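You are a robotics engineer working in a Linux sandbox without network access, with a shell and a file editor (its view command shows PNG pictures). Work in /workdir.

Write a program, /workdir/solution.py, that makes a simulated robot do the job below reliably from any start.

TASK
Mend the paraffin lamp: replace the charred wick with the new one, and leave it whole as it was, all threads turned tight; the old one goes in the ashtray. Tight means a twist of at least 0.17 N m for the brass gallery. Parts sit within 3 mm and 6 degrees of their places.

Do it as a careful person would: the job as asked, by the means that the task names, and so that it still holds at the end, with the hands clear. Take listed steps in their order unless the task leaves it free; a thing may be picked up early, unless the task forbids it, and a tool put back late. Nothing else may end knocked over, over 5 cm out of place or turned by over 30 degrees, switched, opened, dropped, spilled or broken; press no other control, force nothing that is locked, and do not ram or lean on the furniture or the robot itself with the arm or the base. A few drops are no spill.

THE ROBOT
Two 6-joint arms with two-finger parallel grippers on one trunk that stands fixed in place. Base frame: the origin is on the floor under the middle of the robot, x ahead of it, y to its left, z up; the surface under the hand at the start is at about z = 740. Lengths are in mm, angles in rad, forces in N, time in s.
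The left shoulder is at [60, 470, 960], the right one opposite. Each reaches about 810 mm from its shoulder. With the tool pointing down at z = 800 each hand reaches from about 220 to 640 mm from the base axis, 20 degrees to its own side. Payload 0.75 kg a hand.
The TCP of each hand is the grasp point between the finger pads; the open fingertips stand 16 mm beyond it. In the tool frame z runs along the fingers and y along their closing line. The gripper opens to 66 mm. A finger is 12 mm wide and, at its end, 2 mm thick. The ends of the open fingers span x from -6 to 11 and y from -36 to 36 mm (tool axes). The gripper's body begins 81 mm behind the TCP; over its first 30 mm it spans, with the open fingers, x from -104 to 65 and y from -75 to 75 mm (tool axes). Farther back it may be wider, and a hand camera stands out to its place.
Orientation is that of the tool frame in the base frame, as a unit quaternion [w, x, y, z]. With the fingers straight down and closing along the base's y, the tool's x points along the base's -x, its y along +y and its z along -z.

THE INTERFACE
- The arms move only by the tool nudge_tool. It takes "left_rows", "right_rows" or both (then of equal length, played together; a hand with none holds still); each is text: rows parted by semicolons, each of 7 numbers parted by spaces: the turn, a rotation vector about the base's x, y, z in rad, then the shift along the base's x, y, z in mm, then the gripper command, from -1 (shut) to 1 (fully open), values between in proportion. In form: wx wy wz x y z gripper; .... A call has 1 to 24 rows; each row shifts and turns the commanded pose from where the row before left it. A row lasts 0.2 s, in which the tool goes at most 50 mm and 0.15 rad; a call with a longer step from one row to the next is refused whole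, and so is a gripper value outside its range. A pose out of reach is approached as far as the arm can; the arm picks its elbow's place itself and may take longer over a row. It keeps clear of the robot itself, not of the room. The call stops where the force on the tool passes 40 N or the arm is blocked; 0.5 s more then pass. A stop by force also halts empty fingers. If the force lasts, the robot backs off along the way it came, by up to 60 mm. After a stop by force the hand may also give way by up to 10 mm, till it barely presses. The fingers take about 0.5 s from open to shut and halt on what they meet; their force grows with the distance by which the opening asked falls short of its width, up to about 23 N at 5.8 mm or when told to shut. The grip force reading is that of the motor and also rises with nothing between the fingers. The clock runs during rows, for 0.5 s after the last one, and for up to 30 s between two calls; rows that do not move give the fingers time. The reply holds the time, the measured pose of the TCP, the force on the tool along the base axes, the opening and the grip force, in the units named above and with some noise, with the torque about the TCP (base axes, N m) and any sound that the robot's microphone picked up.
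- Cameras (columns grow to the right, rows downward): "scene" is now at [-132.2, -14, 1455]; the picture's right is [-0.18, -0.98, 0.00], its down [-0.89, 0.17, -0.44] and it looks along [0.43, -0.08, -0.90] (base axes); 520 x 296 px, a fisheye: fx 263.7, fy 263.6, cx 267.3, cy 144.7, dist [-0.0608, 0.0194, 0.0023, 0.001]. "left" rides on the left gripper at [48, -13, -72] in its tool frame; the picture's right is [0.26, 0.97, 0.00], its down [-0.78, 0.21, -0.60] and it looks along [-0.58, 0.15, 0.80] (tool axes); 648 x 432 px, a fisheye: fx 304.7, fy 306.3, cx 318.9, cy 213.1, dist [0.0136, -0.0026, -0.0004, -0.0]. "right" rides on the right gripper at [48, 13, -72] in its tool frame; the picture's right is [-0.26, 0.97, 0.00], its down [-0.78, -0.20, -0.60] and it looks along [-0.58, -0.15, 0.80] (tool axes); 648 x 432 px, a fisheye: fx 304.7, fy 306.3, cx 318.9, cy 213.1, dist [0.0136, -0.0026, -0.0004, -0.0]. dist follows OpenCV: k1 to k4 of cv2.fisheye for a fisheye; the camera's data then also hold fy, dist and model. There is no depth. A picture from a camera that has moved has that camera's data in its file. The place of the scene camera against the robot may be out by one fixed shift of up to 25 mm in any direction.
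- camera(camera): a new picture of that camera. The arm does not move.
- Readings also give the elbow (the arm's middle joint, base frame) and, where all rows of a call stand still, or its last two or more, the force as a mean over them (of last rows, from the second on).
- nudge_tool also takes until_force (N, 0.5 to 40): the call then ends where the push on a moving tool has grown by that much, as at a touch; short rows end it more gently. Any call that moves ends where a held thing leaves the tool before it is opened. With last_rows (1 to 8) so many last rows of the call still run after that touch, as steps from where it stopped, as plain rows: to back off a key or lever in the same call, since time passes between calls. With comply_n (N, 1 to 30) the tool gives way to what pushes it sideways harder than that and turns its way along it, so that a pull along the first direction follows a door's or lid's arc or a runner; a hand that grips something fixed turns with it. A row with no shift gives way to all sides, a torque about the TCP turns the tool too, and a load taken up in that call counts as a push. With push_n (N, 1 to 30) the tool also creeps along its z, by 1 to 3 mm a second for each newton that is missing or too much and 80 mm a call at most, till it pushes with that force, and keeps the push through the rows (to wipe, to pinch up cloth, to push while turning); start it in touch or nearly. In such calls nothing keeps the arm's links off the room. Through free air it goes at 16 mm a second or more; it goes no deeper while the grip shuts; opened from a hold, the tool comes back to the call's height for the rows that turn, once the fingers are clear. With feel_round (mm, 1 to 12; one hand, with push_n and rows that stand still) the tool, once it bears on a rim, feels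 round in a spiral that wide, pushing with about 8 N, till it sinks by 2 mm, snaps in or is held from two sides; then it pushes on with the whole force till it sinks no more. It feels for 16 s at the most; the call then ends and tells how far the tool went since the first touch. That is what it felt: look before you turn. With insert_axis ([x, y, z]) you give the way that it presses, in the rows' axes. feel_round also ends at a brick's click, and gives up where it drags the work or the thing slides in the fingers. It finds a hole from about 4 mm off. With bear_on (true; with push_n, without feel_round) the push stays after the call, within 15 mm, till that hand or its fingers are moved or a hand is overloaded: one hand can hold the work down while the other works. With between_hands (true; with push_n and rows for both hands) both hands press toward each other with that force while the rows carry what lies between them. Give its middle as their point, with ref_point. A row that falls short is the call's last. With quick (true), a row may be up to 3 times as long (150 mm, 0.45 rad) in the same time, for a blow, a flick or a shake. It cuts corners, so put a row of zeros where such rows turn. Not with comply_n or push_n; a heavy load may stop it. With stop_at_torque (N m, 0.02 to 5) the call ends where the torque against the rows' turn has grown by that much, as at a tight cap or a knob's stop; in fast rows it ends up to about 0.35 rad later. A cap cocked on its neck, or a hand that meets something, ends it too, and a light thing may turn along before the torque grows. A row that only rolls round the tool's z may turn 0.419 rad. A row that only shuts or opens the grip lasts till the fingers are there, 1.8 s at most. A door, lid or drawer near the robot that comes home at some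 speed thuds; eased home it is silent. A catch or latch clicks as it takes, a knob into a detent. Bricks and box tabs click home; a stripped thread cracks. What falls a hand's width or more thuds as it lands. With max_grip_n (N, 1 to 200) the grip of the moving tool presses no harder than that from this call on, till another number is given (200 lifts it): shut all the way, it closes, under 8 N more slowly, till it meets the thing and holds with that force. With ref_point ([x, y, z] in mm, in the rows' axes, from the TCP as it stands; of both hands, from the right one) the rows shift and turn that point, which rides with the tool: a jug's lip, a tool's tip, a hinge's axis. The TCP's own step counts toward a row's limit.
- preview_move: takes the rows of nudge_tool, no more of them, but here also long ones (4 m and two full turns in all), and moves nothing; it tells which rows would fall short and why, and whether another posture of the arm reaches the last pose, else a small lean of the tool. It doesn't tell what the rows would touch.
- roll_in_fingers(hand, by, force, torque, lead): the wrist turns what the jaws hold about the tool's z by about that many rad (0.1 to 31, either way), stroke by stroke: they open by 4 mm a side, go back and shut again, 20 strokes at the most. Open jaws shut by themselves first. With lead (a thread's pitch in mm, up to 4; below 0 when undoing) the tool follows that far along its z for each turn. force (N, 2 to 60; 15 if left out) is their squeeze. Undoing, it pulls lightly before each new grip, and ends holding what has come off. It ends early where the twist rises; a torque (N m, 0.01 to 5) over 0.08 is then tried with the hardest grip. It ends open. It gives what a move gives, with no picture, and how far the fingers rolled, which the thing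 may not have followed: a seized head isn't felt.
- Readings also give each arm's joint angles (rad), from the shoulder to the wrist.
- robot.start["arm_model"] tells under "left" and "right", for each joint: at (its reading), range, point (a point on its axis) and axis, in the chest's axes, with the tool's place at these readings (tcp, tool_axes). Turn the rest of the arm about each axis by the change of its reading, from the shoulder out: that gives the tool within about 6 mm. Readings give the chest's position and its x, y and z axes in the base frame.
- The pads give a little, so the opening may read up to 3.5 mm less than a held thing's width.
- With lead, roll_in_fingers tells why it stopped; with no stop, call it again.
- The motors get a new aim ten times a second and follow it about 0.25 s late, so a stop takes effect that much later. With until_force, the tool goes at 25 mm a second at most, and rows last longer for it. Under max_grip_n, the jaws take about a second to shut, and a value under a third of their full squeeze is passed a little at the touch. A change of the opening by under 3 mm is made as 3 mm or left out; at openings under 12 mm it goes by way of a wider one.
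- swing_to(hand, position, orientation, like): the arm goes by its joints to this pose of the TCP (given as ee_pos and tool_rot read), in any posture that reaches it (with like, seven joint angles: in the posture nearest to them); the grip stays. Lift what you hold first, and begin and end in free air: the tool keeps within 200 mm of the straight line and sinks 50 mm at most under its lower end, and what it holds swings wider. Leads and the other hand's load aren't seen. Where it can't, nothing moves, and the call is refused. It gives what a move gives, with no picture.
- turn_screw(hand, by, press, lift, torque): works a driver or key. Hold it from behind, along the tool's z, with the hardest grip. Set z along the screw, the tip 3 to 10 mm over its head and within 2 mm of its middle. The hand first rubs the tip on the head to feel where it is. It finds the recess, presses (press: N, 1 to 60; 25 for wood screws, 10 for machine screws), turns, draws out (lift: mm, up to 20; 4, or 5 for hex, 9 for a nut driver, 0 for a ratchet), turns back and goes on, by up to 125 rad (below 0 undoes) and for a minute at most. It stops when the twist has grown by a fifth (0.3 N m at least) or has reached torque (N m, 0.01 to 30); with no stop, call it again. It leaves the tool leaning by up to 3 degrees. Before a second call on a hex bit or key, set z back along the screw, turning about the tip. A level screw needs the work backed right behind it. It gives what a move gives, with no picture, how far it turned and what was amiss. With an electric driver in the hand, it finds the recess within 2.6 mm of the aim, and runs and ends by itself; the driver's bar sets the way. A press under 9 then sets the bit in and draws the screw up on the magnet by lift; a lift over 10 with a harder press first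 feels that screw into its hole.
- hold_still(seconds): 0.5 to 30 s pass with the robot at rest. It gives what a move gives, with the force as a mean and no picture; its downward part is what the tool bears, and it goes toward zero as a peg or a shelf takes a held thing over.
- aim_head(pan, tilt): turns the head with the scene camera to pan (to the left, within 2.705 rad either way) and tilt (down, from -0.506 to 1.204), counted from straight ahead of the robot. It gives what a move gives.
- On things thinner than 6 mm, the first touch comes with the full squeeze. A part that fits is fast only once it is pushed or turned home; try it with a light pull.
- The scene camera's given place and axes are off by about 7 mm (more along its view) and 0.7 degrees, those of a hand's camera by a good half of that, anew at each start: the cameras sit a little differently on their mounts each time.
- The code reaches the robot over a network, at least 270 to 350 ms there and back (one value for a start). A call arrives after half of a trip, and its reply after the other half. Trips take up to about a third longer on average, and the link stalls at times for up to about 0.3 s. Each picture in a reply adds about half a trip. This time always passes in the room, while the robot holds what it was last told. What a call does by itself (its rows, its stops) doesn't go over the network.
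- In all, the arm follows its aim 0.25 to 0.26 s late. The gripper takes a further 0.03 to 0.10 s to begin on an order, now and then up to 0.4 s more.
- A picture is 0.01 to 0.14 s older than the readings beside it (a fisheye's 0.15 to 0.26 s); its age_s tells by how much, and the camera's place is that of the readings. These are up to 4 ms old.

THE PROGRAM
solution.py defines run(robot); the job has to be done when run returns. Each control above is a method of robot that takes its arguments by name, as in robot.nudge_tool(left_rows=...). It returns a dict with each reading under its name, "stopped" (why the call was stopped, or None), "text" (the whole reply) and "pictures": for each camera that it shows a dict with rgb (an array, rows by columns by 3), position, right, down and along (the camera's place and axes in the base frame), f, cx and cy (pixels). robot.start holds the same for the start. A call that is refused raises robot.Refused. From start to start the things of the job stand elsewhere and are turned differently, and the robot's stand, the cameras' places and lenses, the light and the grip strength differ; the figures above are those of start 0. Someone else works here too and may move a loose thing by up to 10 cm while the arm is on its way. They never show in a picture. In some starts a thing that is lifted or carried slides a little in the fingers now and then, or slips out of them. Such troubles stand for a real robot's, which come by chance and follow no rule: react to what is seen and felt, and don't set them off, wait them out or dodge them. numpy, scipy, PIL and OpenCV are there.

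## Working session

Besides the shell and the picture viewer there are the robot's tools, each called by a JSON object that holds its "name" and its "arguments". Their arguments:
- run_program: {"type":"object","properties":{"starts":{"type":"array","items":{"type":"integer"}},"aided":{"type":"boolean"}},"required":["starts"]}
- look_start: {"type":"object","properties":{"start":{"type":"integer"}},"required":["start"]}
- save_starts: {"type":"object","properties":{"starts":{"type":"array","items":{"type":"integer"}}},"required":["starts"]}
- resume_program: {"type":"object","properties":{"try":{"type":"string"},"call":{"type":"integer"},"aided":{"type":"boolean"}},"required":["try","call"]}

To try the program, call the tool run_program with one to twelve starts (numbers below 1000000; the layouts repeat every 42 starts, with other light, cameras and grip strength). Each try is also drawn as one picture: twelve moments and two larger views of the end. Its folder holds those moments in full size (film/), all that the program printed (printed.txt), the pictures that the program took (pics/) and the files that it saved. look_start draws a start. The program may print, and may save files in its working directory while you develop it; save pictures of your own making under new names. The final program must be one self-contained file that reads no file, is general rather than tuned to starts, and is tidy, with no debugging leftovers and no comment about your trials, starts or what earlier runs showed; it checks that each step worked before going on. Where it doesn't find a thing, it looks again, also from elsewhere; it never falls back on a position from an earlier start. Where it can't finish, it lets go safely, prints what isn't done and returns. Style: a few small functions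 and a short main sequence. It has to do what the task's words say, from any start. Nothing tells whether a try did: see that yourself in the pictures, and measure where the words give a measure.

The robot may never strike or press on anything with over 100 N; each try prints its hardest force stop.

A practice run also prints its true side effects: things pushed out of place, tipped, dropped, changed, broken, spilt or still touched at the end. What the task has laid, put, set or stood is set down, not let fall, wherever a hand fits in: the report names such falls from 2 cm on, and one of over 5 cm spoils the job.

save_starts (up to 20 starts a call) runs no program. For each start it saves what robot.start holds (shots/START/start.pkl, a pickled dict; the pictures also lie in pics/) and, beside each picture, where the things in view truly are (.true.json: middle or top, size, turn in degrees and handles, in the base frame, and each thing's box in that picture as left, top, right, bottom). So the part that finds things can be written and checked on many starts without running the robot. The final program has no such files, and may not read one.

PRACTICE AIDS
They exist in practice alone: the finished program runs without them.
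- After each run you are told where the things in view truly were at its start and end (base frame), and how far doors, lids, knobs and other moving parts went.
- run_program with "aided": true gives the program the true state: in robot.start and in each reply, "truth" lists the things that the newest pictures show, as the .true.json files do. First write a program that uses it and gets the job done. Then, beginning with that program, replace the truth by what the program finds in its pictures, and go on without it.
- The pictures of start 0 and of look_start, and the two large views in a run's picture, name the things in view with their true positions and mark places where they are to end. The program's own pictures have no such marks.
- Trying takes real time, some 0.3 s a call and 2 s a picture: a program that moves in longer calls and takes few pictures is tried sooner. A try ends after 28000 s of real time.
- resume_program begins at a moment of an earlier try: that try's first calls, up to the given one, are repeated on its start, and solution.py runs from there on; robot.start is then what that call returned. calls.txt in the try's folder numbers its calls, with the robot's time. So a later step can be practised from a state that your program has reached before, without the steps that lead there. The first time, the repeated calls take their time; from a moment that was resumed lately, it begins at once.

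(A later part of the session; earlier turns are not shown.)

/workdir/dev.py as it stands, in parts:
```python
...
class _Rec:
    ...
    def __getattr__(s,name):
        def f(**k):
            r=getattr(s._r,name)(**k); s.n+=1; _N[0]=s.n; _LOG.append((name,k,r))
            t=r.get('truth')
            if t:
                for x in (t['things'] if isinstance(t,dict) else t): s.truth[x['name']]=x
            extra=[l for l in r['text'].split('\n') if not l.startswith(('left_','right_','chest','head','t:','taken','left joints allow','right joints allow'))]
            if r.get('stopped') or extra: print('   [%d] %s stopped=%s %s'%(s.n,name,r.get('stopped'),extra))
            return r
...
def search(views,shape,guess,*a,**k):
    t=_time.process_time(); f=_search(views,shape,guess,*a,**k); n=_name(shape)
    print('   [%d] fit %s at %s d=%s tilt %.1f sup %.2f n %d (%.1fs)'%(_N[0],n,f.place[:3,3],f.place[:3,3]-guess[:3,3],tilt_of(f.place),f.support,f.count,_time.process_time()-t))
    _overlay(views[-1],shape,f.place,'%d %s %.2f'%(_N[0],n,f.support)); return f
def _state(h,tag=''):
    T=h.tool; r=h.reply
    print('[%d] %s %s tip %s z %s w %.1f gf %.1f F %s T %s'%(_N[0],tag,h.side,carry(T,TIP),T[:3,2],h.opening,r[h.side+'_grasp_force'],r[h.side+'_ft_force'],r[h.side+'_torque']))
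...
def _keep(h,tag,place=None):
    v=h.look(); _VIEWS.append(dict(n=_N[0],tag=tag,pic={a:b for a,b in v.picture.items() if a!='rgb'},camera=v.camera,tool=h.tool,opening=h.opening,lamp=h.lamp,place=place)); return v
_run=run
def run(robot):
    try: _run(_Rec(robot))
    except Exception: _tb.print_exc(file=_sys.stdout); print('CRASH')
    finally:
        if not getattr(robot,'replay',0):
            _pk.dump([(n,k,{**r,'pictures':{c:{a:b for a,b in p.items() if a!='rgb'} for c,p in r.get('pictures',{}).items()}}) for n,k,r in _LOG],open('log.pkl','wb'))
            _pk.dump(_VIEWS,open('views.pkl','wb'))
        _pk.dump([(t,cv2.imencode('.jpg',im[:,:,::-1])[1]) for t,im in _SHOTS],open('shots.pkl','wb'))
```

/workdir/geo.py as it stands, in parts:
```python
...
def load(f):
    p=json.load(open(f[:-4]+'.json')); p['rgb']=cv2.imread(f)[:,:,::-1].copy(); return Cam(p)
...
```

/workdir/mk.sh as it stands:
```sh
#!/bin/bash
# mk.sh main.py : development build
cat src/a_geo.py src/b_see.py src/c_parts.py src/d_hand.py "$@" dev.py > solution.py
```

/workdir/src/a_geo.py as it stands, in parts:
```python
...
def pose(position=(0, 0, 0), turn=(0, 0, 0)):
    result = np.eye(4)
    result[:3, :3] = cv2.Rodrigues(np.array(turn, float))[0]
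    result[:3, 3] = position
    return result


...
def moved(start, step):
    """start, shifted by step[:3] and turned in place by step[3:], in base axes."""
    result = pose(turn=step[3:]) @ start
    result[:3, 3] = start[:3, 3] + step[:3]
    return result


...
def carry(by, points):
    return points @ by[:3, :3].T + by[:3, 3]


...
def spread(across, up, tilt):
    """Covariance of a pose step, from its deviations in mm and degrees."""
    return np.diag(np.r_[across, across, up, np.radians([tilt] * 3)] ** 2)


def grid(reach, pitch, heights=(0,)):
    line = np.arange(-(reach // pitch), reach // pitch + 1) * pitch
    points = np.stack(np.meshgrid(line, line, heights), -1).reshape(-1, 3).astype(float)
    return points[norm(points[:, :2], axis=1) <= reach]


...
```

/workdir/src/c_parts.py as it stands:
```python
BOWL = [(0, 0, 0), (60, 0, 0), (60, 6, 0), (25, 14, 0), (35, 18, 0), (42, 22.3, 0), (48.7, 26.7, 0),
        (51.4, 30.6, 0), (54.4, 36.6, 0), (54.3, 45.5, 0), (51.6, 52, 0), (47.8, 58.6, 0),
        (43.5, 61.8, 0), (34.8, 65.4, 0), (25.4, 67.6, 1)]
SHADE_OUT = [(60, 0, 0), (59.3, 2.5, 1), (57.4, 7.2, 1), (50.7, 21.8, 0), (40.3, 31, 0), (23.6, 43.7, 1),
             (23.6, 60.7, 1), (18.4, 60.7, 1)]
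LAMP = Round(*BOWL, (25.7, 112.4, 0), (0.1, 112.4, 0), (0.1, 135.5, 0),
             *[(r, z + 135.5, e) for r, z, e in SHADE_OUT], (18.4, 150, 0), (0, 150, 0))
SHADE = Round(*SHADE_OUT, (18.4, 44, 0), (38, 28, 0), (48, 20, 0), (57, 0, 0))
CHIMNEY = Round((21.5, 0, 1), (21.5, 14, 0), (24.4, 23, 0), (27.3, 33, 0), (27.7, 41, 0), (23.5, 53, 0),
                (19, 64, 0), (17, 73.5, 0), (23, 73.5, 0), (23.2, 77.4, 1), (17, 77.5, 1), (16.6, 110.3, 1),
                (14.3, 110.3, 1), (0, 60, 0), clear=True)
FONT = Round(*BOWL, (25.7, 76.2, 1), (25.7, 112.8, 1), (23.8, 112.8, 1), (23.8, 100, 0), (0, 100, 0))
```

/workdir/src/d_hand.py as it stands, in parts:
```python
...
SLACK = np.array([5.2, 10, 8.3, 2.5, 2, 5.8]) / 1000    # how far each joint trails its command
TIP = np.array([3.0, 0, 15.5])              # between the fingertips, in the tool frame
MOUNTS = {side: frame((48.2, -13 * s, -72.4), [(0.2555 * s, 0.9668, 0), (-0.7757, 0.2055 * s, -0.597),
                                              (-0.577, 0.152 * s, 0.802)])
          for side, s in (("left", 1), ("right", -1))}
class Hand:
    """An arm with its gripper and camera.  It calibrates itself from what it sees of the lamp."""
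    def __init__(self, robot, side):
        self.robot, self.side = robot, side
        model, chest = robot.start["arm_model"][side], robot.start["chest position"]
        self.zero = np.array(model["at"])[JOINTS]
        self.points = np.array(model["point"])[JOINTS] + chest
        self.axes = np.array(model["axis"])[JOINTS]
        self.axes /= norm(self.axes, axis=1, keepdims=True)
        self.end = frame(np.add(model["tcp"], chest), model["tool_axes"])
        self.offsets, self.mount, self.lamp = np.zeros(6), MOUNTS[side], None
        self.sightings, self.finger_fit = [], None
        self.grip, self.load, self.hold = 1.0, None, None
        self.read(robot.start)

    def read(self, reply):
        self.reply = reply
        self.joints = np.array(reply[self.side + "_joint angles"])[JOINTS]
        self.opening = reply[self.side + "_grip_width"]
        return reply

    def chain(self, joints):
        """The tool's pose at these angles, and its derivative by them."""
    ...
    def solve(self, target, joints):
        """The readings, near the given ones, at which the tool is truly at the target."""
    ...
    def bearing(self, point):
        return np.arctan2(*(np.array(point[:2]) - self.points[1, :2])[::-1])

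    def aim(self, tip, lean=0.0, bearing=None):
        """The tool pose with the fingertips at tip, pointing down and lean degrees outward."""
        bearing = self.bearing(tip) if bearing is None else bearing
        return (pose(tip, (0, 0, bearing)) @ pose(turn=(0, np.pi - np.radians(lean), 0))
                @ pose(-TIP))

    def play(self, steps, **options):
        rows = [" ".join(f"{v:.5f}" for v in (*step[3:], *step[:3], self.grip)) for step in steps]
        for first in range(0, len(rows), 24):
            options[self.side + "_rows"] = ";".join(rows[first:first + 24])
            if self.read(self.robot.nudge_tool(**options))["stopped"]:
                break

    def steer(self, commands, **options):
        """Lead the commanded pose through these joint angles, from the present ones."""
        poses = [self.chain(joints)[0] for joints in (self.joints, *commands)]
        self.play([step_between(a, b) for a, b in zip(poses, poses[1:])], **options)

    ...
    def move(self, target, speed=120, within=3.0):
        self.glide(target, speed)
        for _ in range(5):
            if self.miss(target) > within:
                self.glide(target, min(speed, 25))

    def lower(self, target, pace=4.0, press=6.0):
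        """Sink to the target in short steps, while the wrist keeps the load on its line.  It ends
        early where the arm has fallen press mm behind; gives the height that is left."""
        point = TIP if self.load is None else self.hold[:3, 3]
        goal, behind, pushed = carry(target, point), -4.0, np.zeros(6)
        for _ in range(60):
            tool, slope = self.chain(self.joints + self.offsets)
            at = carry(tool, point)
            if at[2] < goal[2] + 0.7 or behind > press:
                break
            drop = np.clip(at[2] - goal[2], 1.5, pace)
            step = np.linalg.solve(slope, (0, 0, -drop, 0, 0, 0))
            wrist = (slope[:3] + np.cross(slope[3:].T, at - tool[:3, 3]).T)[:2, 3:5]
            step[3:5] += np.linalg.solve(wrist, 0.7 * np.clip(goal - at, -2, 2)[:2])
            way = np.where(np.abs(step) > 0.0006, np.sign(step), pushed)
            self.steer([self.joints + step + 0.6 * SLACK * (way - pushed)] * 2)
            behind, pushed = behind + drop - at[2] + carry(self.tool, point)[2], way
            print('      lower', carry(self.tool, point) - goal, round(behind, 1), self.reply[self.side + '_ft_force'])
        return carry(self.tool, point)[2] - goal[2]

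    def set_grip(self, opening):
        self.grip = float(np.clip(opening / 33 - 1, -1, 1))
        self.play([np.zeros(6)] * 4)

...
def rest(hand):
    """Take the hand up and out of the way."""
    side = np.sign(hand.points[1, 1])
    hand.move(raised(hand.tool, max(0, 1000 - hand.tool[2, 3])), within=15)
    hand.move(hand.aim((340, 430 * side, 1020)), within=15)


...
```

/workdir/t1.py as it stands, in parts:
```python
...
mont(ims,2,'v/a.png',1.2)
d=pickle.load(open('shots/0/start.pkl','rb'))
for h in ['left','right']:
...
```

```bash
cd /workdir; grep -v -E '^(right_|chest|head|left_elbow|left_tool|left_mean)' runs/009_start0/printed.txt | cut -c1-230; ls -la runs/009_start0
```

```text
   [6] fit LAMP at [442.52 140.63 739.73] d=[-7.48 40.63 -9.27] tilt 0.3 sup 0.72 n 187 (1.4s)
   [14] fit Fingers at [ 1.02 -2.5  -5.88] d=[ 1.02 -2.5  -5.88] tilt 0.4 sup 0.93 n 424 (1.4s)
   [14] fit LAMP at [440.31 120.85 749.22] d=[ -2.21 -19.79   0.22] tilt 2.1 sup 0.42 n 499 (1.4s)
   [14] fit LAMP at [434.58 126.27 750.91] d=[ -7.94 -14.36   1.91] tilt 3.8 sup 0.54 n 505 (1.4s)
   [14] fit LAMP at [416.08 132.93 746.27] d=[-0.21  4.38 -2.22] tilt 1.0 sup 0.80 n 547 (1.3s)
   [14] fit LAMP at [419.68 127.65 749.78] d=[ 0.69 -0.36  1.39] tilt 0.5 sup 0.83 n 550 (1.3s)
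   [14] fit LAMP at [418.35 130.77 749.74] d=[0.87 1.23 0.6 ] tilt 0.5 sup 0.82 n 474 (1.0s)
   [14] fit LAMP at [415.66 126.96 748.45] d=[-0.47  0.29 -0.16] tilt 0.1 sup 0.79 n 510 (1.0s)
   [14] fit LAMP at [416.14 127.18 748.99] d=[-0.37  0.32  0.41] tilt 0.2 sup 0.81 n 547 (0.9s)
   [14] fit LAMP at [415.82 128.36 749.11] d=[-0.01  0.24  0.45] tilt 0.2 sup 0.84 n 550 (1.0s)
cal left off [-1.81  0.01 -0.1   3.95  2.45  0.51] mount [-1.18  2.24  5.74 -0.23  0.17  0.01] lamp [414.72 129.03 748.86] n 4
   [17] fit SHADE at [413.83 129.43 883.86] d=[-0.89  0.4  -0.5 ] tilt 0.1 sup 0.66 n 577 (0.5s)
      lower [ 0.9  -0.68 31.47] -0.1 [2.2, -2.4, 3.5]
      lower [ 0.17  0.56 26.67] 1.1 [1.8, -1.3, 3.1]
      lower [ 0.11  0.6  21.14] 1.5 [2.1, -0.6, 3.8]
      lower [-0.15  0.84 15.06] 1.5 [0.5, -0.3, 4.1]
      lower [-0.59 -1.07  9.72] 2.1 [-0.1, -1.0, 3.8]
      lower [0.05 0.13 1.56] -0.0 [2.0, -1.3, 3.4]
      lower [-0.13  1.06 -1.03] -1.1 [2.3, -2.2, 3.4]
[25] shut left tip [414.15 130.06 930.99] z [ 0.2  -0.18 -0.96] w 46.2 gf 23.3 F [-0.2, 0.6, 2.0] T [-0.06, 0.05, 0.05]
   [26] fit SHADE at [414.72 129.41 883.93] d=[ 0.89 -0.02  0.07] tilt 0.1 sup 0.63 n 727 (0.6s)
hold [14.81 -0.27 61.07] [-0.27  0.   -0.96]
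[27] up left tip [ 411.47  129.32 1009.1 ] z [ 0.16 -0.17 -0.97] w 46.2 gf 23.1 F [-3.7, 2.3, -3.4] T [-0.01, 0.06, 0.09]
   [28] fit SHADE at [410.39 129.46 962.1 ] d=[-0.09  0.04  0.06] tilt 2.1 sup 0.64 n 724 (0.7s)
hold [14.88 -0.31 60.99] [-0.27  0.01 -0.96]
[30] over left tip [354.05 459.32 823.03] z [ 0.26 -0.02 -0.97] w 46.2 gf 22.3 F [1.5, -1.2, -1.9] T [0.05, 0.12, 0.06]
   [31] fit SHADE at [354.28 458.57 776.01] d=[-0.1  -0.12 -0.01] tilt 1.0 sup 0.68 n 724 (0.7s)
hold [14.98 -0.43 60.97] [-0.27  0.01 -0.96]
      lower [ 0.17  0.04 33.55] -3.1 [1.1, -1.0, 3.6]
      lower [-0.45  0.34 28.81] -3.9 [-0.7, 0.4, 2.3]
      lower [-1.09  0.82 24.98] -3.7 [0.1, 1.1, 3.5]
      lower [ 0.39 -0.12 21.75] -2.9 [1.5, -0.7, 3.9]
      lower [ 1.17  0.13 18.25] -2.4 [0.9, -0.9, 4.2]
      lower [-0.05  0.71 13.49] -3.2 [2.0, 2.6, 4.4]
      lower [-0.55 -0.38 10.54] -2.1 [-4.6, -0.8, 8.2]
      lower [-0.54 -0.9   8.57] -0.1 [-5.9, 0.6, 18.9]
      lower [1.18 0.32 7.44] 2.8 [-12.2, 0.8, 28.1]
   [41] nudge_tool stopped=stopped in row 2 (left hand): the force on the tool passed its limit at 40 N (the readings are from after the stop); the commanded pose is now the measured one ['stops so far: 1, the hardest at 40 N', 's
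      lower [0.37 0.59 7.29] 6.6 [-0.8, 1.0, 7.3]
[41] set left tip [354.33 459.71 793.64] z [ 0.27 -0.01 -0.96] w 46.5 gf 23.5 F [-0.8, 1.0, 7.3] T [-0.06, 0.27, -0.05]
   [42] fit SHADE at [353.08 459.93 748.58] d=[-2.19  0.74  1.95] tilt 0.4 sup 0.64 n 745 (0.6s)
hold [16.57  0.23 58.49] [-0.28 -0.01 -0.96]
   [43] nudge_tool stopped=None ['stops so far: 1, the hardest at 40 N']
   [44] nudge_tool stopped=None ['stops so far: 1, the hardest at 40 N']
   [45] fit SHADE at [353.4  458.85 749.27] d=[ 0.32 -1.07  0.69] tilt 0.3 sup 0.69 n 517 (0.5s)
   [46] nudge_tool stopped=None ['stops so far: 1, the hardest at 40 N']
   [47] nudge_tool stopped=None ['stops so far: 1, the hardest at 40 N']
   [48] nudge_tool stopped=None ['stops so far: 1, the hardest at 40 N']
   [49] fit CHIMNEY at [412.69 130.46 848.92] d=[-2.03  1.42  1.06] tilt 0.3 sup 0.35 n 877 (0.2s)
   [50] nudge_tool stopped=None ['stops so far: 1, the hardest at 40 N']
      lower [ 0.74 -0.22 27.55] -2.1 [0.8, -2.4, 1.6]
   [51] nudge_tool stopped=None ['stops so far: 1, the hardest at 40 N']
      lower [ 0.52 -0.   22.87] -0.7 [3.6, -3.3, 3.0]
   [52] nudge_tool stopped=None ['stops so far: 1, the hardest at 40 N']
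      lower [ 0.31  0.2  16.67] -0.9 [3.0, -3.4, 3.7]
   [53] nudge_tool stopped=None ['stops so far: 1, the hardest at 40 N']
      lower [ 0.02  0.49 12.32] 0.7 [1.8, -0.5, 3.1]
   [54] nudge_tool stopped=None ['stops so far: 1, the hardest at 40 N']
      lower [-0.46  0.67  6.8 ] 1.2 [-1.5, 2.4, 1.4]
   [55] nudge_tool stopped=None ['stops so far: 1, the hardest at 40 N']
      lower [-0.3  -0.58  1.02] 1.4 [1.5, -0.8, 3.7]
   [56] nudge_tool stopped=None ['stops so far: 1, the hardest at 40 N']
      lower [-0.61 -0.29  0.11] 2.0 [-0.7, 1.2, 2.4]
   [57] nudge_tool stopped=None ['stops so far: 1, the hardest at 40 N']
[57] shut left tip [413.14 130.54 936.48] z [ 0.12 -0.12 -0.98] w 31.9 gf 23.0 F [-0.9, 2.1, 2.6] T [-0.16, 0.04, -0.04]
   [58] fit CHIMNEY at [413.75 130.39 848.33] d=[ 1.06 -0.07 -0.59] tilt 0.3 sup 0.32 n 993 (0.3s)
hold [ 17.89   0.57 102.38] [-0.18 -0.01 -0.98]
   [59] nudge_tool stopped=None ['stops so far: 1, the hardest at 40 N']
[59] up left tip [410.98 130.55 972.67] z [ 0.11 -0.11 -0.99] w 32.2 gf 23.0 F [1.5, -3.5, -0.8] T [0.08, -0.05, 0.04]
   [60] fit CHIMNEY at [411.32 132.03 884.58] d=[0.93 0.47 0.05] tilt 1.2 sup 0.24 n 995 (0.3s)
hold [ 17.54   1.55 102.38] [-0.17 -0.02 -0.99]
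   [61] nudge_tool stopped=None ['stops so far: 1, the hardest at 40 N']
   [62] nudge_tool stopped=None ['stops so far: 1, the hardest at 40 N']
[62] over left tip [471.18 419.02 863.76] z [ 0.18 -0.02 -0.98] w 32.2 gf 23.0 F [1.0, 0.0, -0.9] T [0.02, 0.07, 0.01]
   [63] fit CHIMNEY at [473.46 419.56 775.6 ] d=[ 1.05 -0.7  -0.07] tilt 1.1 sup 0.30 n 988 (0.3s)
hold [ 16.45   0.99 102.65] [-0.16 -0.01 -0.99]
   [64] nudge_tool stopped=None ['stops so far: 1, the hardest at 40 N']
      lower [ 0.25 -0.19 33.13] -2.8 [-0.3, -0.6, 2.7]
   [65] nudge_tool stopped=None ['stops so far: 1, the hardest at 40 N']
      lower [ 0.67  0.22 30.52] -1.4 [1.1, -0.1, 2.8]
   [66] nudge_tool stopped=None ['stops so far: 1, the hardest at 40 N']
      lower [-0.94 -1.17 26.38] -1.5 [-0.2, -1.7, 2.6]
   [67] nudge_tool stopped=None ['stops so far: 1, the hardest at 40 N']
      lower [ 0.73 -0.68 23.29] -0.6 [2.0, -0.5, 4.4]
   [68] nudge_tool stopped=None ['stops so far: 1, the hardest at 40 N']
      lower [-0.57  3.21 18.43] -1.5 [1.0, -0.4, 3.9]
   [69] nudge_tool stopped=None ['stops so far: 1, the hardest at 40 N']
      lower [-0.21  0.73 14.58] -1.3 [-0.3, -0.5, 2.7]
   [70] nudge_tool stopped=None ['stops so far: 1, the hardest at 40 N']
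      lower [ 1.01 -0.06 11.29] -0.6 [1.7, 0.3, 3.6]
   [71] nudge_tool stopped=None ['stops so far: 1, the hardest at 40 N']
      lower [ 3.03 -0.3  10.15] 2.2 [-6.0, 2.2, 8.1]
   [72] nudge_tool stopped=None ['stops so far: 1, the hardest at 40 N']
      lower [ 4.6  -0.27  9.81] 5.9 [0.1, 1.8, 11.7]
   [73] nudge_tool stopped=None ['stops so far: 1, the hardest at 40 N']
      lower [ 5.2  -0.34  9.91] 10.0 [-5.9, 1.7, 16.7]
[73] set left tip [477.1  419.19 837.66] z [ 0.2  -0.03 -0.98] w 32.2 gf 23.1 F [-5.9, 1.7, 16.7] T [0.19, 0.15, 0.01]
   [74] fit CHIMNEY at [481.13 419.95 748.6 ] d=[-0.79  0.51 -1.01] tilt 3.0 sup 0.24 n 1000 (0.3s)
hold [ 17.48   1.41 103.46] [-0.16 -0.02 -0.99]
   [75] nudge_tool stopped=None ['stops so far: 1, the hardest at 40 N']
   [76] nudge_tool stopped=None ['stops so far: 1, the hardest at 40 N']
   [77] fit CHIMNEY at [479.78 419.94 745.31] d=[-1.35 -0.01 -3.28] tilt 1.3 sup 0.32 n 753 (0.2s)
   [78] nudge_tool stopped=None ['stops so far: 1, the hardest at 40 N']
   [79] nudge_tool stopped=None ['stops so far: 1, the hardest at 40 N']
   [80] nudge_tool stopped=None ['stops so far: 1, the hardest at 40 N']
   [82] nudge_tool stopped=None ['stops so far: 1, the hardest at 40 N']
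   [84] nudge_tool stopped=None ['stops so far: 1, the hardest at 40 N']
   [86] nudge_tool stopped=None ['stops so far: 1, the hardest at 40 N']
   [88] nudge_tool stopped=None ['stops so far: 1, the hardest at 40 N']
   [90] nudge_tool stopped=None ['stops so far: 1, the hardest at 40 N']
   [91] nudge_tool stopped=None ['stops so far: 1, the hardest at 40 N']
   [92] fit FONT at [413.99 129.7  749.3 ] d=[-0.73  0.67  0.44] tilt 0.1 sup 0.73 n 488 (0.5s)
   [93] nudge_tool stopped=None ['stops so far: 1, the hardest at 40 N']
      lower [ 0.11 -1.   36.16] -0.9 [2.0, -2.7, 2.8]
   [94] nudge_tool stopped=None ['stops so far: 1, the hardest at 40 N']
      lower [-0.6  -0.32 30.6 ] -0.4 [0.9, -0.7, 3.7]
   [95] nudge_tool stopped=None ['stops so far: 1, the hardest at 40 N']
      lower [-0.11 -0.8  24.17] -0.9 [0.7, 0.5, 3.9]
   [96] nudge_tool stopped=None ['stops so far: 1, the hardest at 40 N']
      lower [ 0.31  0.21 19.41] 0.4 [0.4, 0.0, 4.6]
   [97] nudge_tool stopped=None ['stops so far: 1, the hardest at 40 N']
      lower [ 0.26  0.81 13.36] 0.3 [2.1, -0.6, 4.4]
   [98] nudge_tool stopped=None ['stops so far: 1, the hardest at 40 N']
      lower [-0.52  0.98  3.97] -3.1 [2.1, -3.7, 2.1]
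   [99] nudge_tool stopped=None ['stops so far: 1, the hardest at 40 N']
      lower [0.31 0.17 1.71] -1.4 [-0.3, -0.8, 3.0]
   [100] nudge_tool stopped=None ['stops so far: 1, the hardest at 40 N']
      lower [ 0.85 -0.35  1.21] -0.2 [1.0, -0.8, 3.0]
   [101] nudge_tool stopped=None ['stops so far: 1, the hardest at 40 N']
      lower [-0.95  0.55 -1.69] -1.5 [-1.5, 2.3, 2.3]
[101]  left tip [410.88 132.33 843.17] z [-0.    0.01 -1.  ] w 66.1 gf 0.0 F [-1.5, 2.3, 2.3] T [-0.03, -0.12, -0.2]
   [103] roll_in_fingers stopped=None ['stops so far: 1, the hardest at 40 N', 'fingers rolled: -2.234', 'strokes: 6']
[103] rolled left tip [418.17 124.39 826.58] z [-0.03 -0.   -1.  ] w 65.8 gf 0.1 F [-0.9, 1.5, 0.2] T [-0.13, -0.03, -0.04]
t: 259.2
left_ee_pos: [420.4, 118.9, 842.0]
left_ft_force: [-0.9, 1.5, 0.2]
left_torque: [-0.13, -0.03, -0.04]
left_grip_width: 65.8
left_grasp_force: 0.1
left_joint angles: [0.789, 0.637, 0.0, 1.361, -0.044, 1.124, 3.058]
stops so far: 1, the hardest at 40 N
fingers rolled: -2.234
strokes: 6
{'name': 'brass gallery', 'centre': [420.0, 130.0, 844.0], 'size': [50.0, 50.0, 37.0], 'yaw': 38.0, 'tilt': 0, 'foot_top_z': [826.0, 862.0]}
   [105] roll_in_fingers stopped=the grip shut on nothing ['stops so far: 1, the hardest at 40 N', 'fingers rolled: 0.0', 'strokes: 0', 'stopped: the grip shut on nothing']
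[105] rolled left tip [424.43 121.53 816.35] z [-0.02 -0.01 -1.  ] w 52.6 gf 15.7 F [-2.5, -0.6, 4.4] T [0.34, -0.51, 0.03]
t: 294.6
left_ee_pos: [425.8, 116.0, 831.3]
left_ft_force: [-2.5, -0.6, 4.4]
left_torque: [0.34, -0.51, 0.03]
left_grip_width: 52.6
left_grasp_force: 15.7
left_joint angles: [0.784, 0.665, 0.0, 1.347, -0.042, 1.098, 3.067]
stops so far: 1, the hardest at 40 N
fingers rolled: 0.0
strokes: 0
stopped: the grip shut on nothing
{'name': 'brass gallery', 'centre': [420.0, 130.0, 844.0], 'size': [50.0, 50.0, 37.0], 'yaw': 38.0, 'tilt': 0, 'foot_top_z': [826.0, 862.0]}
total 2500
drwxr-xr-x  4 agent agent    4096 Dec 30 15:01 .
drwxr-xr-x 11 agent agent    4096 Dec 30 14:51 ..
-rw-r--r--  1 agent agent    2185 Jan  1  1970 calls.txt
drwxr-xr-x  2 agent agent    4096 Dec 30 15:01 film
-rw-r--r--  1 agent agent 1556987 Jan  1  1970 film.png
drwxr-xr-x  2 agent agent    4096 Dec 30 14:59 pics
-rw-r--r--  1 agent agent   12493 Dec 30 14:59 printed.txt
-rw-r--r--  1 agent agent  926990 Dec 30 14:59 shots.pkl
-rw-r--r--  1 agent agent   31658 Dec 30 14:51 solution.py
```

View /workdir/runs/009_start0/film.png

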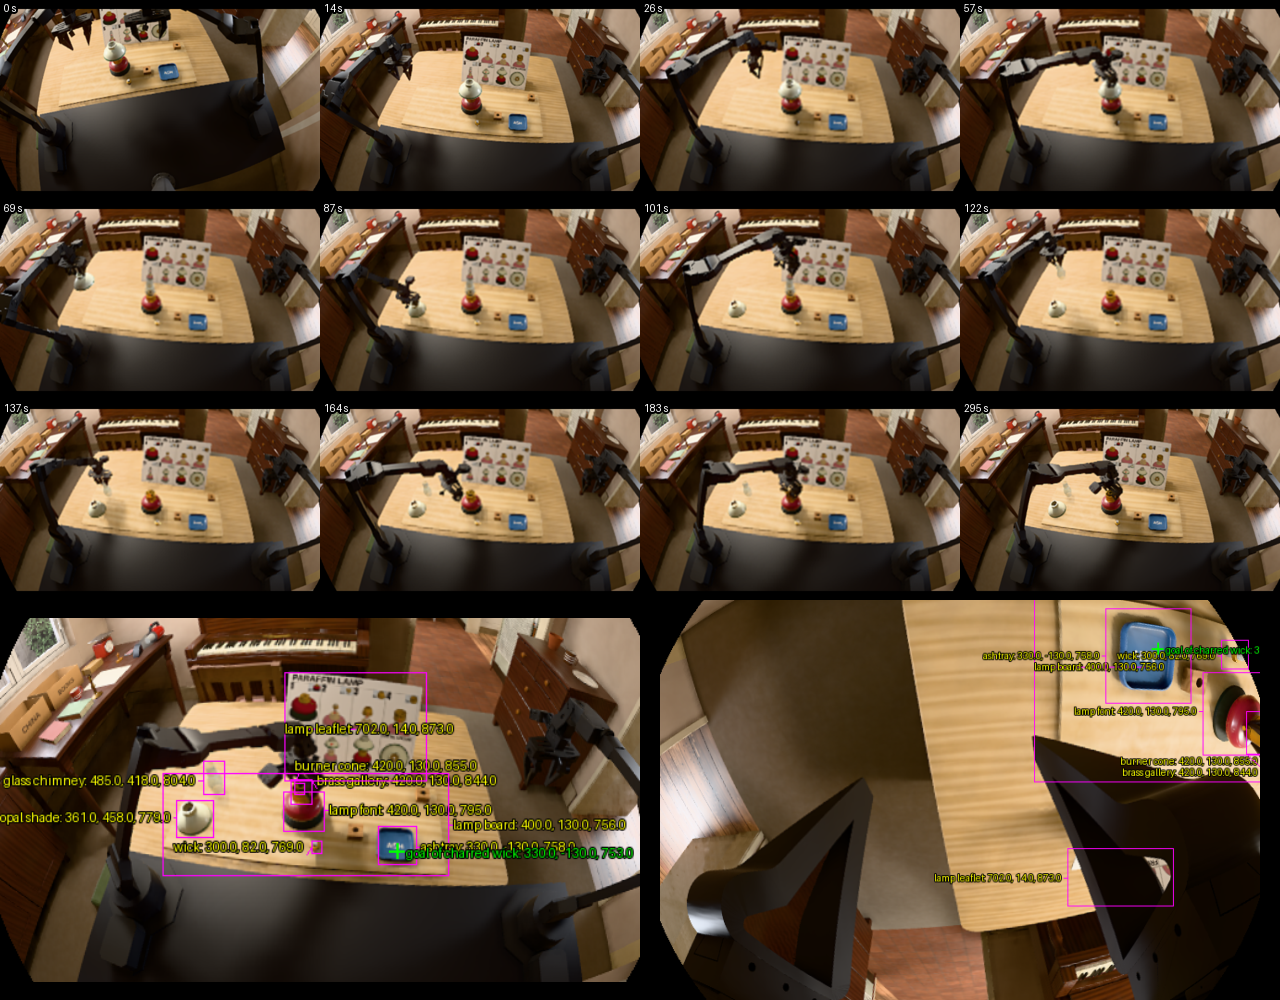

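```bash
cd /workdir; python3 - <<'E'
import pickle
d=pickle.load(open('shots/0/start.pkl','rb'))
print(d['arm_model']['left']['range'], d.keys())
s=open('dev.py').read()
s=s.replace("        if not getattr(robot,'replay',0):\n","        if True:\n").replace("'taken',","'taken','stops so far',")
open('dev.py','w').write(s)
s=open('src/d_hand.py').read()
a=s.index('    def lower('); b=s.index('    def set_grip(')
s=s[:a]+'''    def lower(self, target, beyond=0.0, pace=5.0):
        """Sink to the target in short steps, while the wrist keeps the load on its line, and feel
        on by beyond mm.  It ends at a touch; gives the height over the target."""
        point = TIP if self.load is None else self.hold[:3, 3]
        goal, behind, pushed, forces = carry(target, point), -4.0, np.zeros(6), []
        for _ in range(60):
            tool, slope = self.chain(self.joints + self.offsets)
            at = carry(tool, point)
            height = at[2] - goal[2]
            if len(forces) > 2 and forces[-1] > np.median(forces[1:]) + 4.5 or behind > 7:
                self.play([(0, 0, 1.5, 0, 0, 0)])
                break
            if height < 0.8 - beyond:
                break
            drop = np.clip(0.6 * height, 1.8, pace)
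            step = np.linalg.solve(slope, (0, 0, -drop, 0, 0, 0))
            wrist = (slope[:3] + np.cross(slope[3:].T, at - tool[:3, 3]).T)[:2, 3:5]
            step[3:5] += np.linalg.solve(wrist, 0.7 * np.clip(goal - at, -1.5, 1.5)[:2])
            way = np.where(np.abs(step) > 0.0006, np.sign(step), pushed)
            self.steer([self.joints + step + 0.5 * SLACK * (way - pushed)])
            behind, pushed = behind + drop - at[2] + carry(self.tool, point)[2], way
            forces.append(self.reply[self.side + "_ft_force"][2])
            _trace(self, carry(self.tool, point) - goal, behind)
        return height

    def twist(self, angle, pace=0.14, rise=0.0, **options):
        """Roll the wrist; a positive angle screws in.  Gives the angle that it went."""
        before, count = self.joints[5], int(abs(angle) / pace) + 1
        axis = self.chain(self.joints)[0][:3, 2]
        self.play([np.r_[0, 0, rise, axis * angle] / count] * count, **options)
        return self.joints[5] - before

'''+s[b:]
open('src/d_hand.py','w').write(s)
s=open('dev.py').read()
s=s.replace("_run=run","""def _trace(h,e,b): print('      [%d] lower'%_N[0],e,round(b,1),h.reply[h.side+'_ft_force'])
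_run=run""")
open('dev.py','w').write(s)
open('model0.py','w').write('_MODEL=%r\n'%({k:d[k] for k in('arm_model','chest position')},))
E
cat > ex.py <<'E'
def around(L,c,tag,views=((-.7,130,150,10),(-.7,130,90,30),(0,130,90,30),(0,90,150,10),(0,30,170,0))):
    for turn,back,height,lean in views:
        b=L.bearing(c)+turn; L.move(L.aim(c+(-back*np.cos(b),-back*np.sin(b),height),lean,b),within=8); _keep(L,tag,pose(c))
def held(L,shape,tag):
    v=_keep(L,tag,L.tool@L.hold); f=search([v],shape,L.tool@L.hold,grid(5,1.5),spread(3,3,3)); L.hold=inv(L.tool)@f.place; print('hold',L.hold[:3,3],L.hold[:3,2]); return v
def resumed(robot):
    print(list(robot.start.keys()))
    robot.start={**robot.hold_still(seconds=.5),**_MODEL}
    L=Hand(robot,'left'); L.offsets=np.radians([-1.81,0.01,-0.1,3.95,2.45,0.51]); L.mount=moved(MOUNTS['left'],np.array([-1.18,2.24,5.74,-0.23,0.17,0.01])/[1,1,1,57.3,57.3,57.3]); L.lamp=pose((414.2,129.5,749))
    return L
E
cat > e6.py <<'E'
def run(robot):
    L=resumed(robot); c=L.lamp[:3,3]
    T=L.aim(c+(0,0,98))@pose((3,0,0))
    L.lower(T); _state(L); print(L.joints)
    for i in range(4):
        L.twist(1.5-L.joints[5]); _state(L,'back'); print(L.joints, L.tool[:3,3]-c)
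        L.set_grip(0); _state(L,'shut')
        for k in range(3):
            a=L.twist(-1.0,rise=.5); _state(L,'turn %.2f'%a); print('    ',L.tool[:3,3]-c)
        _keep(L,'gal'); print(robot.truth.get('brass gallery'))
        z=L.tool[2,3]
        L.play([(0,0,3,0,0,0)]*4); _state(L,'pull')
        if L.tool[2,3]>z+4: break
        L.play([(0,0,-3,0,0,0)]*4); _state(L,'unpull')
        L.set_grip(66)
    _keep(L,'gal'); print(robot.truth.get('brass gallery'))
E
./mk.sh model0.py ex.py e6.py
```

```text
[[-3.05433, 3.05433], [-1.81514, 1.22173], [0.0, 0.0], [0.03491, 3.10669], [-3.05433, 3.05433], [-1.8326, 2.19911], [-3.05433, 3.05433]] dict_keys(['stopped', 'text', 't', 'left_ee_pos', 'left_tool_rot', 'left_ft_force', 'left_torque', 'left_grip_width', 'left_grasp_force', 'left_joint angles', 'left_elbow', 'right_ee_pos', 'right_tool_rot', 'right_ft_force', 'right_torque', 'right_grip_width', 'right_grasp_force', 'right_joint angles', 'right_elbow', 'chest position', 'chest axes', 'head pan, tilt', 'pictures', 'arm_model'])
```

{"name": "resume_program", "arguments": {"try": "runs/009_start0", "call": 92, "aided": true}}

```text
start 0: the program ran to its end; ended at 239 s after 47 calls; force stops 1, the hardest at 40 N; side effects: none; picture: runs/010_start0/film.png
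truly, at the start (base frame, mm): wick middle [300.0, 82.0, 769.0], turned 95.0 degrees; glass chimney middle [420.0, 130.0, 903.0], turned -90.0 degrees; opal shade middle [420.0, 130.0, 915.0], turned -90.0 degrees; brass gallery middle [420.0, 130.0, 843.0], turned -90.0 degrees; dish top [330.0, -130.0, 753.0], turned -90.0 degrees; ashtray middle [330.0, -130.0, 758.0], turned -90.0 degrees; lamp font middle [420.0, 130.0, 795.0], turned -90.0 degrees; lamp board middle [400.0, 130.0, 756.0], turned -90.0 degrees
truly, at the end (base frame, mm): wick middle [300.0, 82.0, 769.0], turned 95.0 degrees; burner cone middle [420.0, 138.0, 854.0], turned -80.0 degrees; glass chimney middle [485.0, 417.0, 804.0], turned -53.0 degrees; opal shade middle [361.0, 458.0, 779.0], turned -44.0 degrees; brass gallery middle [420.0, 138.0, 845.0], turned 161.0 degrees; charred wick middle [420.0, 137.0, 840.0], turned -80.0 degrees; dish top [330.0, -130.0, 753.0], turned -90.0 degrees; lamp font middle [420.0, 138.0, 795.0], turned -80.0 degrees; lamp board middle [400.0, 130.0, 756.0], turned -90.0 degrees; lamp leaflet middle [702.0, 14.0, 873.0], turned -95.0 degrees; ashtray middle [330.0, -130.0, 758.0], turned -90.0 degrees
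11 -0.99] w 50.1 gf 23.1 F [-8.9, 7.9, -0.4] T [-0.02, -0.21, -0.16]
     [ -0.08   5.21 111.67]
{'name': 'brass gallery', 'centre': [419.0, 137.0, 845.0], 'size': [50.0, 50.0, 37.0], 'yaw': 159.0, 'tilt': 0, 'foot_top_z': [826.0, 863.0]}
[35] pull left tip [414.61 134.73 845.38] z [-0.03  0.11 -0.99] w 50.1 gf 22.3 F [-8.8, 8.8, -9.0] T [-0.22, -0.21, 0.05]
[36] unpull left tip [415.73 134.38 845.27] z [-0.02  0.1  -0.99] w 50.1 gf 22.4 F [-3.3, 4.4, 0.9] T [-0.19, 0.55, -0.01]
   [38] nudge_tool stopped=None ['left hand out of reach, approached as far as the arm can: row 1 (row 1: joint 6 at its end (1 is at the shoulder); short by 1.0 mm and 0.122 rad)']
[38] back left tip [417.37 133.88 845.2 ] z [-0.02  0.1  -0.99] w 66.1 gf 0.0 F [-6.1, 4.5, 0.1] T [-0.04, 0.08, -0.01]
[ 0.81  0.63  1.31 -0.13  1.25  3.06] [  1.49   5.08 111.89]
[39] shut left tip [417.07 133.61 844.76] z [-0.02  0.1  -0.99] w 50.1 gf 22.4 F [-8.1, 6.6, 0.2] T [-0.17, -0.06, -0.11]
   [40] nudge_tool stopped=None ['left hand out of reach, approached as far as the arm can: row 1 (row 1: joint 6 at its end (1 is at the shoulder); short by 1.0 mm and 0.122 rad)']
[40] turn 0.00 left tip [417.07 133.61 844.76] z [-0.02  0.1  -0.99] w 50.1 gf 23.0 F [-7.0, 6.6, 0.0] T [0.02, 0.01, -0.15]
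     [  1.23   4.8  111.45]
   [41] nudge_tool stopped=None ['left hand out of reach, approached as far as the arm can: row 1 (row 1: joint 6 at its end (1 is at the shoulder); short by 1.0 mm and 0.122 rad)']
[41] turn 0.00 left tip [416.77 133.33 844.74] z [-0.02  0.1  -0.99] w 50.1 gf 23.1 F [-2.4, 1.0, 0.5] T [0.17, 0.01, 0.01]
     [  0.96   4.54 111.43]
   [42] nudge_tool stopped=None ['left hand out of reach, approached as far as the arm can: row 1 (row 1: joint 6 at its end (1 is at the shoulder); short by 1.0 mm and 0.122 rad)']
[42] turn 0.00 left tip [416.77 133.33 844.74] z [-0.02  0.1  -0.99] w 50.1 gf 23.4 F [-4.0, 3.6, 0.2] T [0.1, -0.13, -0.24]
     [  0.96   4.54 111.43]
{'name': 'brass gallery', 'centre': [420.0, 138.0, 845.0], 'size': [50.0, 50.0, 37.0], 'yaw': 160.0, 'tilt': 0, 'foot_top_z': [826.0, 863.0]}
[44] pull left tip [415.11 135.61 846.87] z [-0.04  0.11 -0.99] w 50.1 gf 23.1 F [-8.7, 8.8, -11.2] T [-0.2, -0.31, 0.05]
[45] unpull left tip [417.07 133.86 845.7 ] z [-0.03  0.1  -0.99] w 50.1 gf 23.4 F [-5.7, 4.1, 0.9] T [0.06, 0.38, 0.03]
{'name': 'brass gallery', 'centre': [420.0, 138.0, 845.0], 'size': [50.0, 50.0, 37.0], 'yaw': 161.0, 'tilt': 0, 'foot_top_z': [826.0, 863.0]}
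```

```bash
cd /workdir; cut -c1-200 runs/010_start0/printed.txt | head -70; ls runs/010_start0
```

```text
['stopped', 'text', 't', 'left_ee_pos', 'left_tool_rot', 'left_ft_force', 'left_torque', 'left_grip_width', 'left_grasp_force', 'left_joint angles', 'left_elbow', 'right_ee_pos', 'right_tool_rot', 'ri
      [2] lower [ 0.4  -1.26 34.08] -1.9 [2.9, -3.4, 2.9]
      [3] lower [-0.26 -0.62 31.39] 0.4 [1.0, -1.2, 4.0]
      [4] lower [ 0.12 -0.43 26.07] 0.1 [-0.1, -2.1, 3.9]
      [5] lower [ 0.42  0.7  21.11] 0.2 [0.2, -0.1, 3.9]
      [6] lower [-0.51  0.46 15.33] -0.6 [2.0, -2.7, 3.3]
      [7] lower [-1.11 -0.38 11.38] 0.4 [0.9, -1.4, 3.7]
      [8] lower [0.34 0.19 6.39] 0.5 [1.3, -1.2, 3.3]
      [9] lower [0.51 0.57 2.48] 0.4 [2.0, -0.9, 3.6]
      [10] lower [-0.62  0.54 -0.52] -0.8 [-1.4, 0.7, 2.0]
[10]  left tip [411.42 132.12 846.48] z [-0.    0.01 -1.  ] w 66.1 gf 0.2 F [-1.4, 0.7, 2.0] T [0.07, -0.06, -0.1]
[ 0.8   0.58  1.39 -0.07  1.14 -0.01]
[11] back left tip [411.53 133.48 843.  ] z [-0.03  0.01 -1.  ] w 66.1 gf 0.2 F [-9.1, 8.1, 0.7] T [-0.01, -0.11, 0.13]
[ 0.8   0.59  1.38 -0.06  1.16 -1.52] [ -4.14   1.52 109.52]
[12] shut left tip [414.1  131.59 843.89] z [-0.02  0.01 -1.  ] w 51.5 gf 23.3 F [-4.9, 5.3, -0.3] T [0.06, 0.06, 0.0]
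[13] turn 0.99 left tip [414.51 135.11 843.46] z [-0.02  0.02 -1.  ] w 50.1 gf 19.5 F [-3.8, 6.6, 0.2] T [-0.46, 0.09, -0.16]
     [  1.42   2.48 109.89]
[14] turn 1.01 left tip [413.9  137.88 843.28] z [-0.02  0.03 -1.  ] w 50.1 gf 20.1 F [-3.0, 7.6, -0.2] T [-0.49, -0.12, -0.23]
     [  2.92   7.06 109.68]
[15] turn 1.01 left tip [413.68 138.58 844.35] z [-0.02  0.06 -1.  ] w 50.1 gf 20.0 F [-9.9, 13.5, 0.2] T [-0.47, -0.22, -0.2]
     [  2.03  10.11 110.9 ]
{'name': 'brass gallery', 'centre': [418.0, 139.0, 845.0], 'size': [50.0, 50.0, 37.0], 'yaw': 72.0, 'tilt': 1, 'foot_top_z': [826.0, 863.0]}
[17] pull left tip [408.83 136.7  845.3 ] z [-0.03  0.07 -1.  ] w 50.1 gf 20.1 F [-9.0, 11.1, -10.7] T [-0.29, -0.6, -0.14]
[18] unpull left tip [408.97 136.55 844.31] z [-0.03  0.07 -1.  ] w 50.1 gf 20.1 F [-2.9, 4.7, 4.8] T [0.1, 0.21, -0.13]
[20] back left tip [409.89 132.23 844.06] z [-0.02  0.06 -1.  ] w 66.1 gf 0.1 F [-1.7, 3.1, 0.4] T [0.09, 0.07, -0.11]
[ 0.81  0.61  1.35 -0.1   1.2   1.5 ] [ -1.75   3.77 110.6 ]
[21] shut left tip [408.57 134.11 843.93] z [-0.03  0.07 -1.  ] w 49.8 gf 22.6 F [2.1, -0.7, 3.7] T [-0.06, 0.14, -0.1]
[22] turn 1.02 left tip [411.65 138.11 843.67] z [-0.02  0.11 -0.99] w 49.8 gf 23.6 F [-12.2, 13.9, 0.6] T [-0.2, 0.31, -0.17]
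     [ -2.69   9.87 110.41]
   [23] nudge_tool stopped=None ['left hand out of reach, approached as far as the arm can: row 5 (row 5: joint 6 at its end (1 is at the shoulder); short by 1.0 mm and 0.105 rad)']
[23] turn 0.53 left tip [412.65 137.25 843.49] z [-0.02  0.12 -0.99] w 50.1 gf 23.0 F [-7.9, 10.7, 1.3] T [-0.16, 0.57, -0.18]
     [ -3.12   8.16 110.2 ]
   [24] nudge_tool stopped=None ['left hand out of reach, approached as far as the arm can: row 1 (row 1: joint 6 at its end (1 is at the shoulder); short by 1.0 mm and 0.122 rad)']
[24] turn 0.00 left tip [412.66 137.26 843.49] z [-0.02  0.12 -0.99] w 50.1 gf 23.3 F [-6.1, 8.4, 0.5] T [-0.09, 0.65, -0.18]
     [ -3.12   8.16 110.2 ]
{'name': 'brass gallery', 'centre': [418.0, 138.0, 845.0], 'size': [50.0, 50.0, 37.0], 'yaw': 158.0, 'tilt': 0, 'foot_top_z': [826.0, 863.0]}
[26] pull left tip [411.92 138.05 843.18] z [-0.02  0.13 -0.99] w 50.1 gf 22.9 F [-10.3, 12.7, -12.6] T [-0.24, -0.14, -0.17]
[27] unpull left tip [413.47 136.42 843.27] z [-0.02  0.12 -0.99] w 50.1 gf 22.9 F [-4.6, 6.4, -0.6] T [-0.17, 0.68, -0.16]
   [29] nudge_tool stopped=None ['left hand out of reach, approached as far as the arm can: row 1 (row 1: joint 6 at its end (1 is at the shoulder); short by 2.0 mm and 0.122 rad)']
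[29] back left tip [416.33 134.09 844.74] z [-0.01  0.11 -0.99] w 66.1 gf 0.1 F [-6.1, 7.8, -1.2] T [-0.03, -0.13, -0.14]
[ 0.82  0.63  1.31 -0.15  1.24  3.05] [  0.34   5.16 111.41]
[30] shut left tip [415.88 133.96 844.72] z [-0.01  0.11 -0.99] w 50.1 gf 23.0 F [-5.3, 5.1, -0.4] T [0.06, -0.14, -0.2]
   [31] nudge_tool stopped=None ['left hand out of reach, approached as far as the arm can: row 1 (row 1: joint 6 at its end (1 is at the shoulder); short by 1.0 mm and 0.122 rad)']
[31] turn 0.00 left tip [415.81 134.05 845.02] z [-0.01  0.11 -0.99] w 50.1 gf 23.4 F [-8.7, 8.4, -0.3] T [-0.07, -0.21, -0.15]
     [ -0.13   5.12 111.7 ]
   [32] nudge_tool stopped=None ['left hand out of reach, approached as far as the arm can: row 1 (row 1: joint 6 at its end (1 is at the shoulder); short by 1.0 mm and 0.122 rad)']
[32] turn 0.00 left tip [415.82 134.06 845.02] z [-0.01  0.11 -0.99] w 50.1 gf 23.2 F [-8.3, 10.0, -0.6] T [-0.04, -0.21, -0.25]
     [ -0.13   5.12 111.7 ]
   [33] nudge_tool stopped=None ['left hand out of reach, approached as far as the arm can: row 1 (row 1: joint 6 at its end (1 is at the shoulder); short by 1.0 mm and 0.122 rad)']
[33] turn 0.00 left tip [415.86 134.13 844.99] z [-0.01  0.11 -0.99] w 50.1 gf 23.1 F [-8.9, 7.9, -0.4] T [-0.02, -0.21, -0.16]
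     [ -0.08   5.21 111.67]
{'name': 'brass gallery', 'centre': [419.0, 137.0, 845.0], 'size': [50.0, 50.0, 37.0], 'yaw': 159.0, 'tilt': 0, 'foot_top_z': [826.0, 863.0]}
[35] pull left tip [414.61 134.73 845.38] z [-0.03  0.11 -0.99] w 50.1 gf 22.3 F [-8.8, 8.8, -9.0] T [-0.22, -0.21, 0.05]
[36] unpull left tip [415.73 134.38 845.27] z [-0.02  0.1  -0.99] w 50.1 gf 22.4 F [-3.3, 4.4, 0.9] T [-0.19, 0.55, -0.01]
   [38] nudge_tool stopped=None ['left hand out of reach, approached as far as the arm can: row 1 (row 1: joint 6 at its end (1 is at the shoulder); short by 1.0 mm and 0.122 rad)']
[38] back left tip [417.37 133.88 845.2 ] z [-0.02  0.1  -0.99] w 66.1 gf 0.0 F [-6.1, 4.5, 0.1] T [-0.04, 0.08, -0.01]
[ 0.81  0.63  1.31 -0.13  1.25  3.06] [  1.49   5.08 111.89]
[39] shut left tip [417.07 133.61 844.76] z [-0.02  0.1  -0.99] w 50.1 gf 22.4 F [-8.1, 6.6, 0.2] T [-0.17, -0.06, -0.11]
   [40] nudge_tool stopped=None ['left hand out of reach, approached as far as the arm can: row 1 (row 1: joint 6 at its end (1 is at the shoulder); short by 1.0 mm and 0.122 rad)']
[40] turn 0.00 left tip [417.07 133.61 844.76] z [-0.02  0.1  -0.99] w 50.1 gf 23.0 F [-7.0, 6.6, 0.0] T [0.02, 0.01, -0.15]
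     [  1.23   4.8  111.45]
   [41] nudge_tool stopped=None ['left hand out of reach, approached as far as the arm can: row 1 (row 1: joint 6 at its end (1 is at the shoulder); short by 1.0 mm and 0.122 rad)']
[41] turn 0.00 left tip [416.77 133.33 844.74] z [-0.02  0.1  -0.99] w 50.1 gf 23.1 F [-2.4, 1.0, 0.5] T [0.17, 0.01, 0.01]
     [  0.96   4.54 111.43]
   [42] nudge_tool stopped=None ['left hand out of reach, approached as far as the arm can: row 1 (row 1: joint 6 at its end (1 is at the shoulder); short by 1.0 mm and 0.122 rad)']
[42] turn 0.00 left tip [416.77 133.33 844.74] z [-0.02  0.1  -0.99] w 50.1 gf 23.4 F [-4.0, 3.6, 0.2] T [0.1, -0.13, -0.24]
     [  0.96   4.54 111.43]
{'name': 'brass gallery', 'centre': [420.0, 138.0, 845.0], 'size': [50.0, 50.0, 37.0], 'yaw': 160.0, 'tilt': 0, 'foot_top_z': [826.0, 863.0]}
[44] pull left tip [415.11 135.61 846.87] z [-0.04  0.11 -0.99] w 50.1 gf 23.1 F [-8.7, 8.8, -11.2] T [-0.2, -0.31, 0.05]
[45] unpull left tip [417.07 133.86 845.7 ] z [-0.03  0.1  -0.99] w 50.1 gf 23.4 F [-5.7, 4.1, 0.9] T [0.06, 0.38, 0.03]
calls.txt
film
film.png
log.pkl
pics
printed.txt
shots.pkl
solution.py
views.pkl
```

```bash
cd /workdir; python3 - <<'E'
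s=open('dev.py').read()
s=s.replace("    try: _run(_Rec(robot))","    t0=_time.time()\n    try: _run(_Rec(robot))").replace("    finally:\n","    finally:\n        print('real time %.0f cpu %.0f'%(_time.time()-t0,_time.process_time()))\n")
open('dev.py','w').write(s)
E
cat > e7.py <<'E'
def run(robot):
    L,R=Hand(robot,'left'),Hand(robot,'right')
    def test(h,axis):
        h.play([np.zeros(6)]*2); q0=h.joints.copy(); p0=h.tool[:3,3]; print(h.side,q0,h.tool[:3,2]*1000)
        for a in (1.5,-1.5,-1.5,1.5):
            h.play([np.r_[0,0,0,axis*a/5]]*5); print('  ',(h.joints-q0)*1000,h.tool[:3,3]-p0,h.reply[h.side+'_torque'])
    C={}
    def tracked(h):
        p=h.play
        def play(steps,**k):
            for s in steps: C[h.side]=pose(turn=np.array(s[3:],float))@C[h.side]
            p(steps,**k)
        h.play=play
    C['left']=pose(turn=(0,np.pi,0)); C['right']=R.tool; tracked(L); tracked(R)
    rest(L); R.read(L.reply); rest(R)
    for h in (L,R):
        print('cmd z',C[h.side][:3,2]*1000)
        try: test(h,C[h.side][:3,2].copy())
        except robot.Refused as e: print(e)
    for h in (L,R):
        s=np.sign(h.points[1,1])
        h.read(robot.swing_to(hand=h.side,position=[420,130*s,1000],orientation=[0,0.38268*s,0.92388,0])); print(h.reply[h.side+'_ee_pos'],h.reply[h.side+'_tool_rot'])
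        test(h,np.array([0,0,-1.]))
        h.read(robot.swing_to(hand=h.side,position=[350,400*s,1000],orientation=[0,0,1,0]))
E
./mk.sh e7.py
```

```text
(no output)
```

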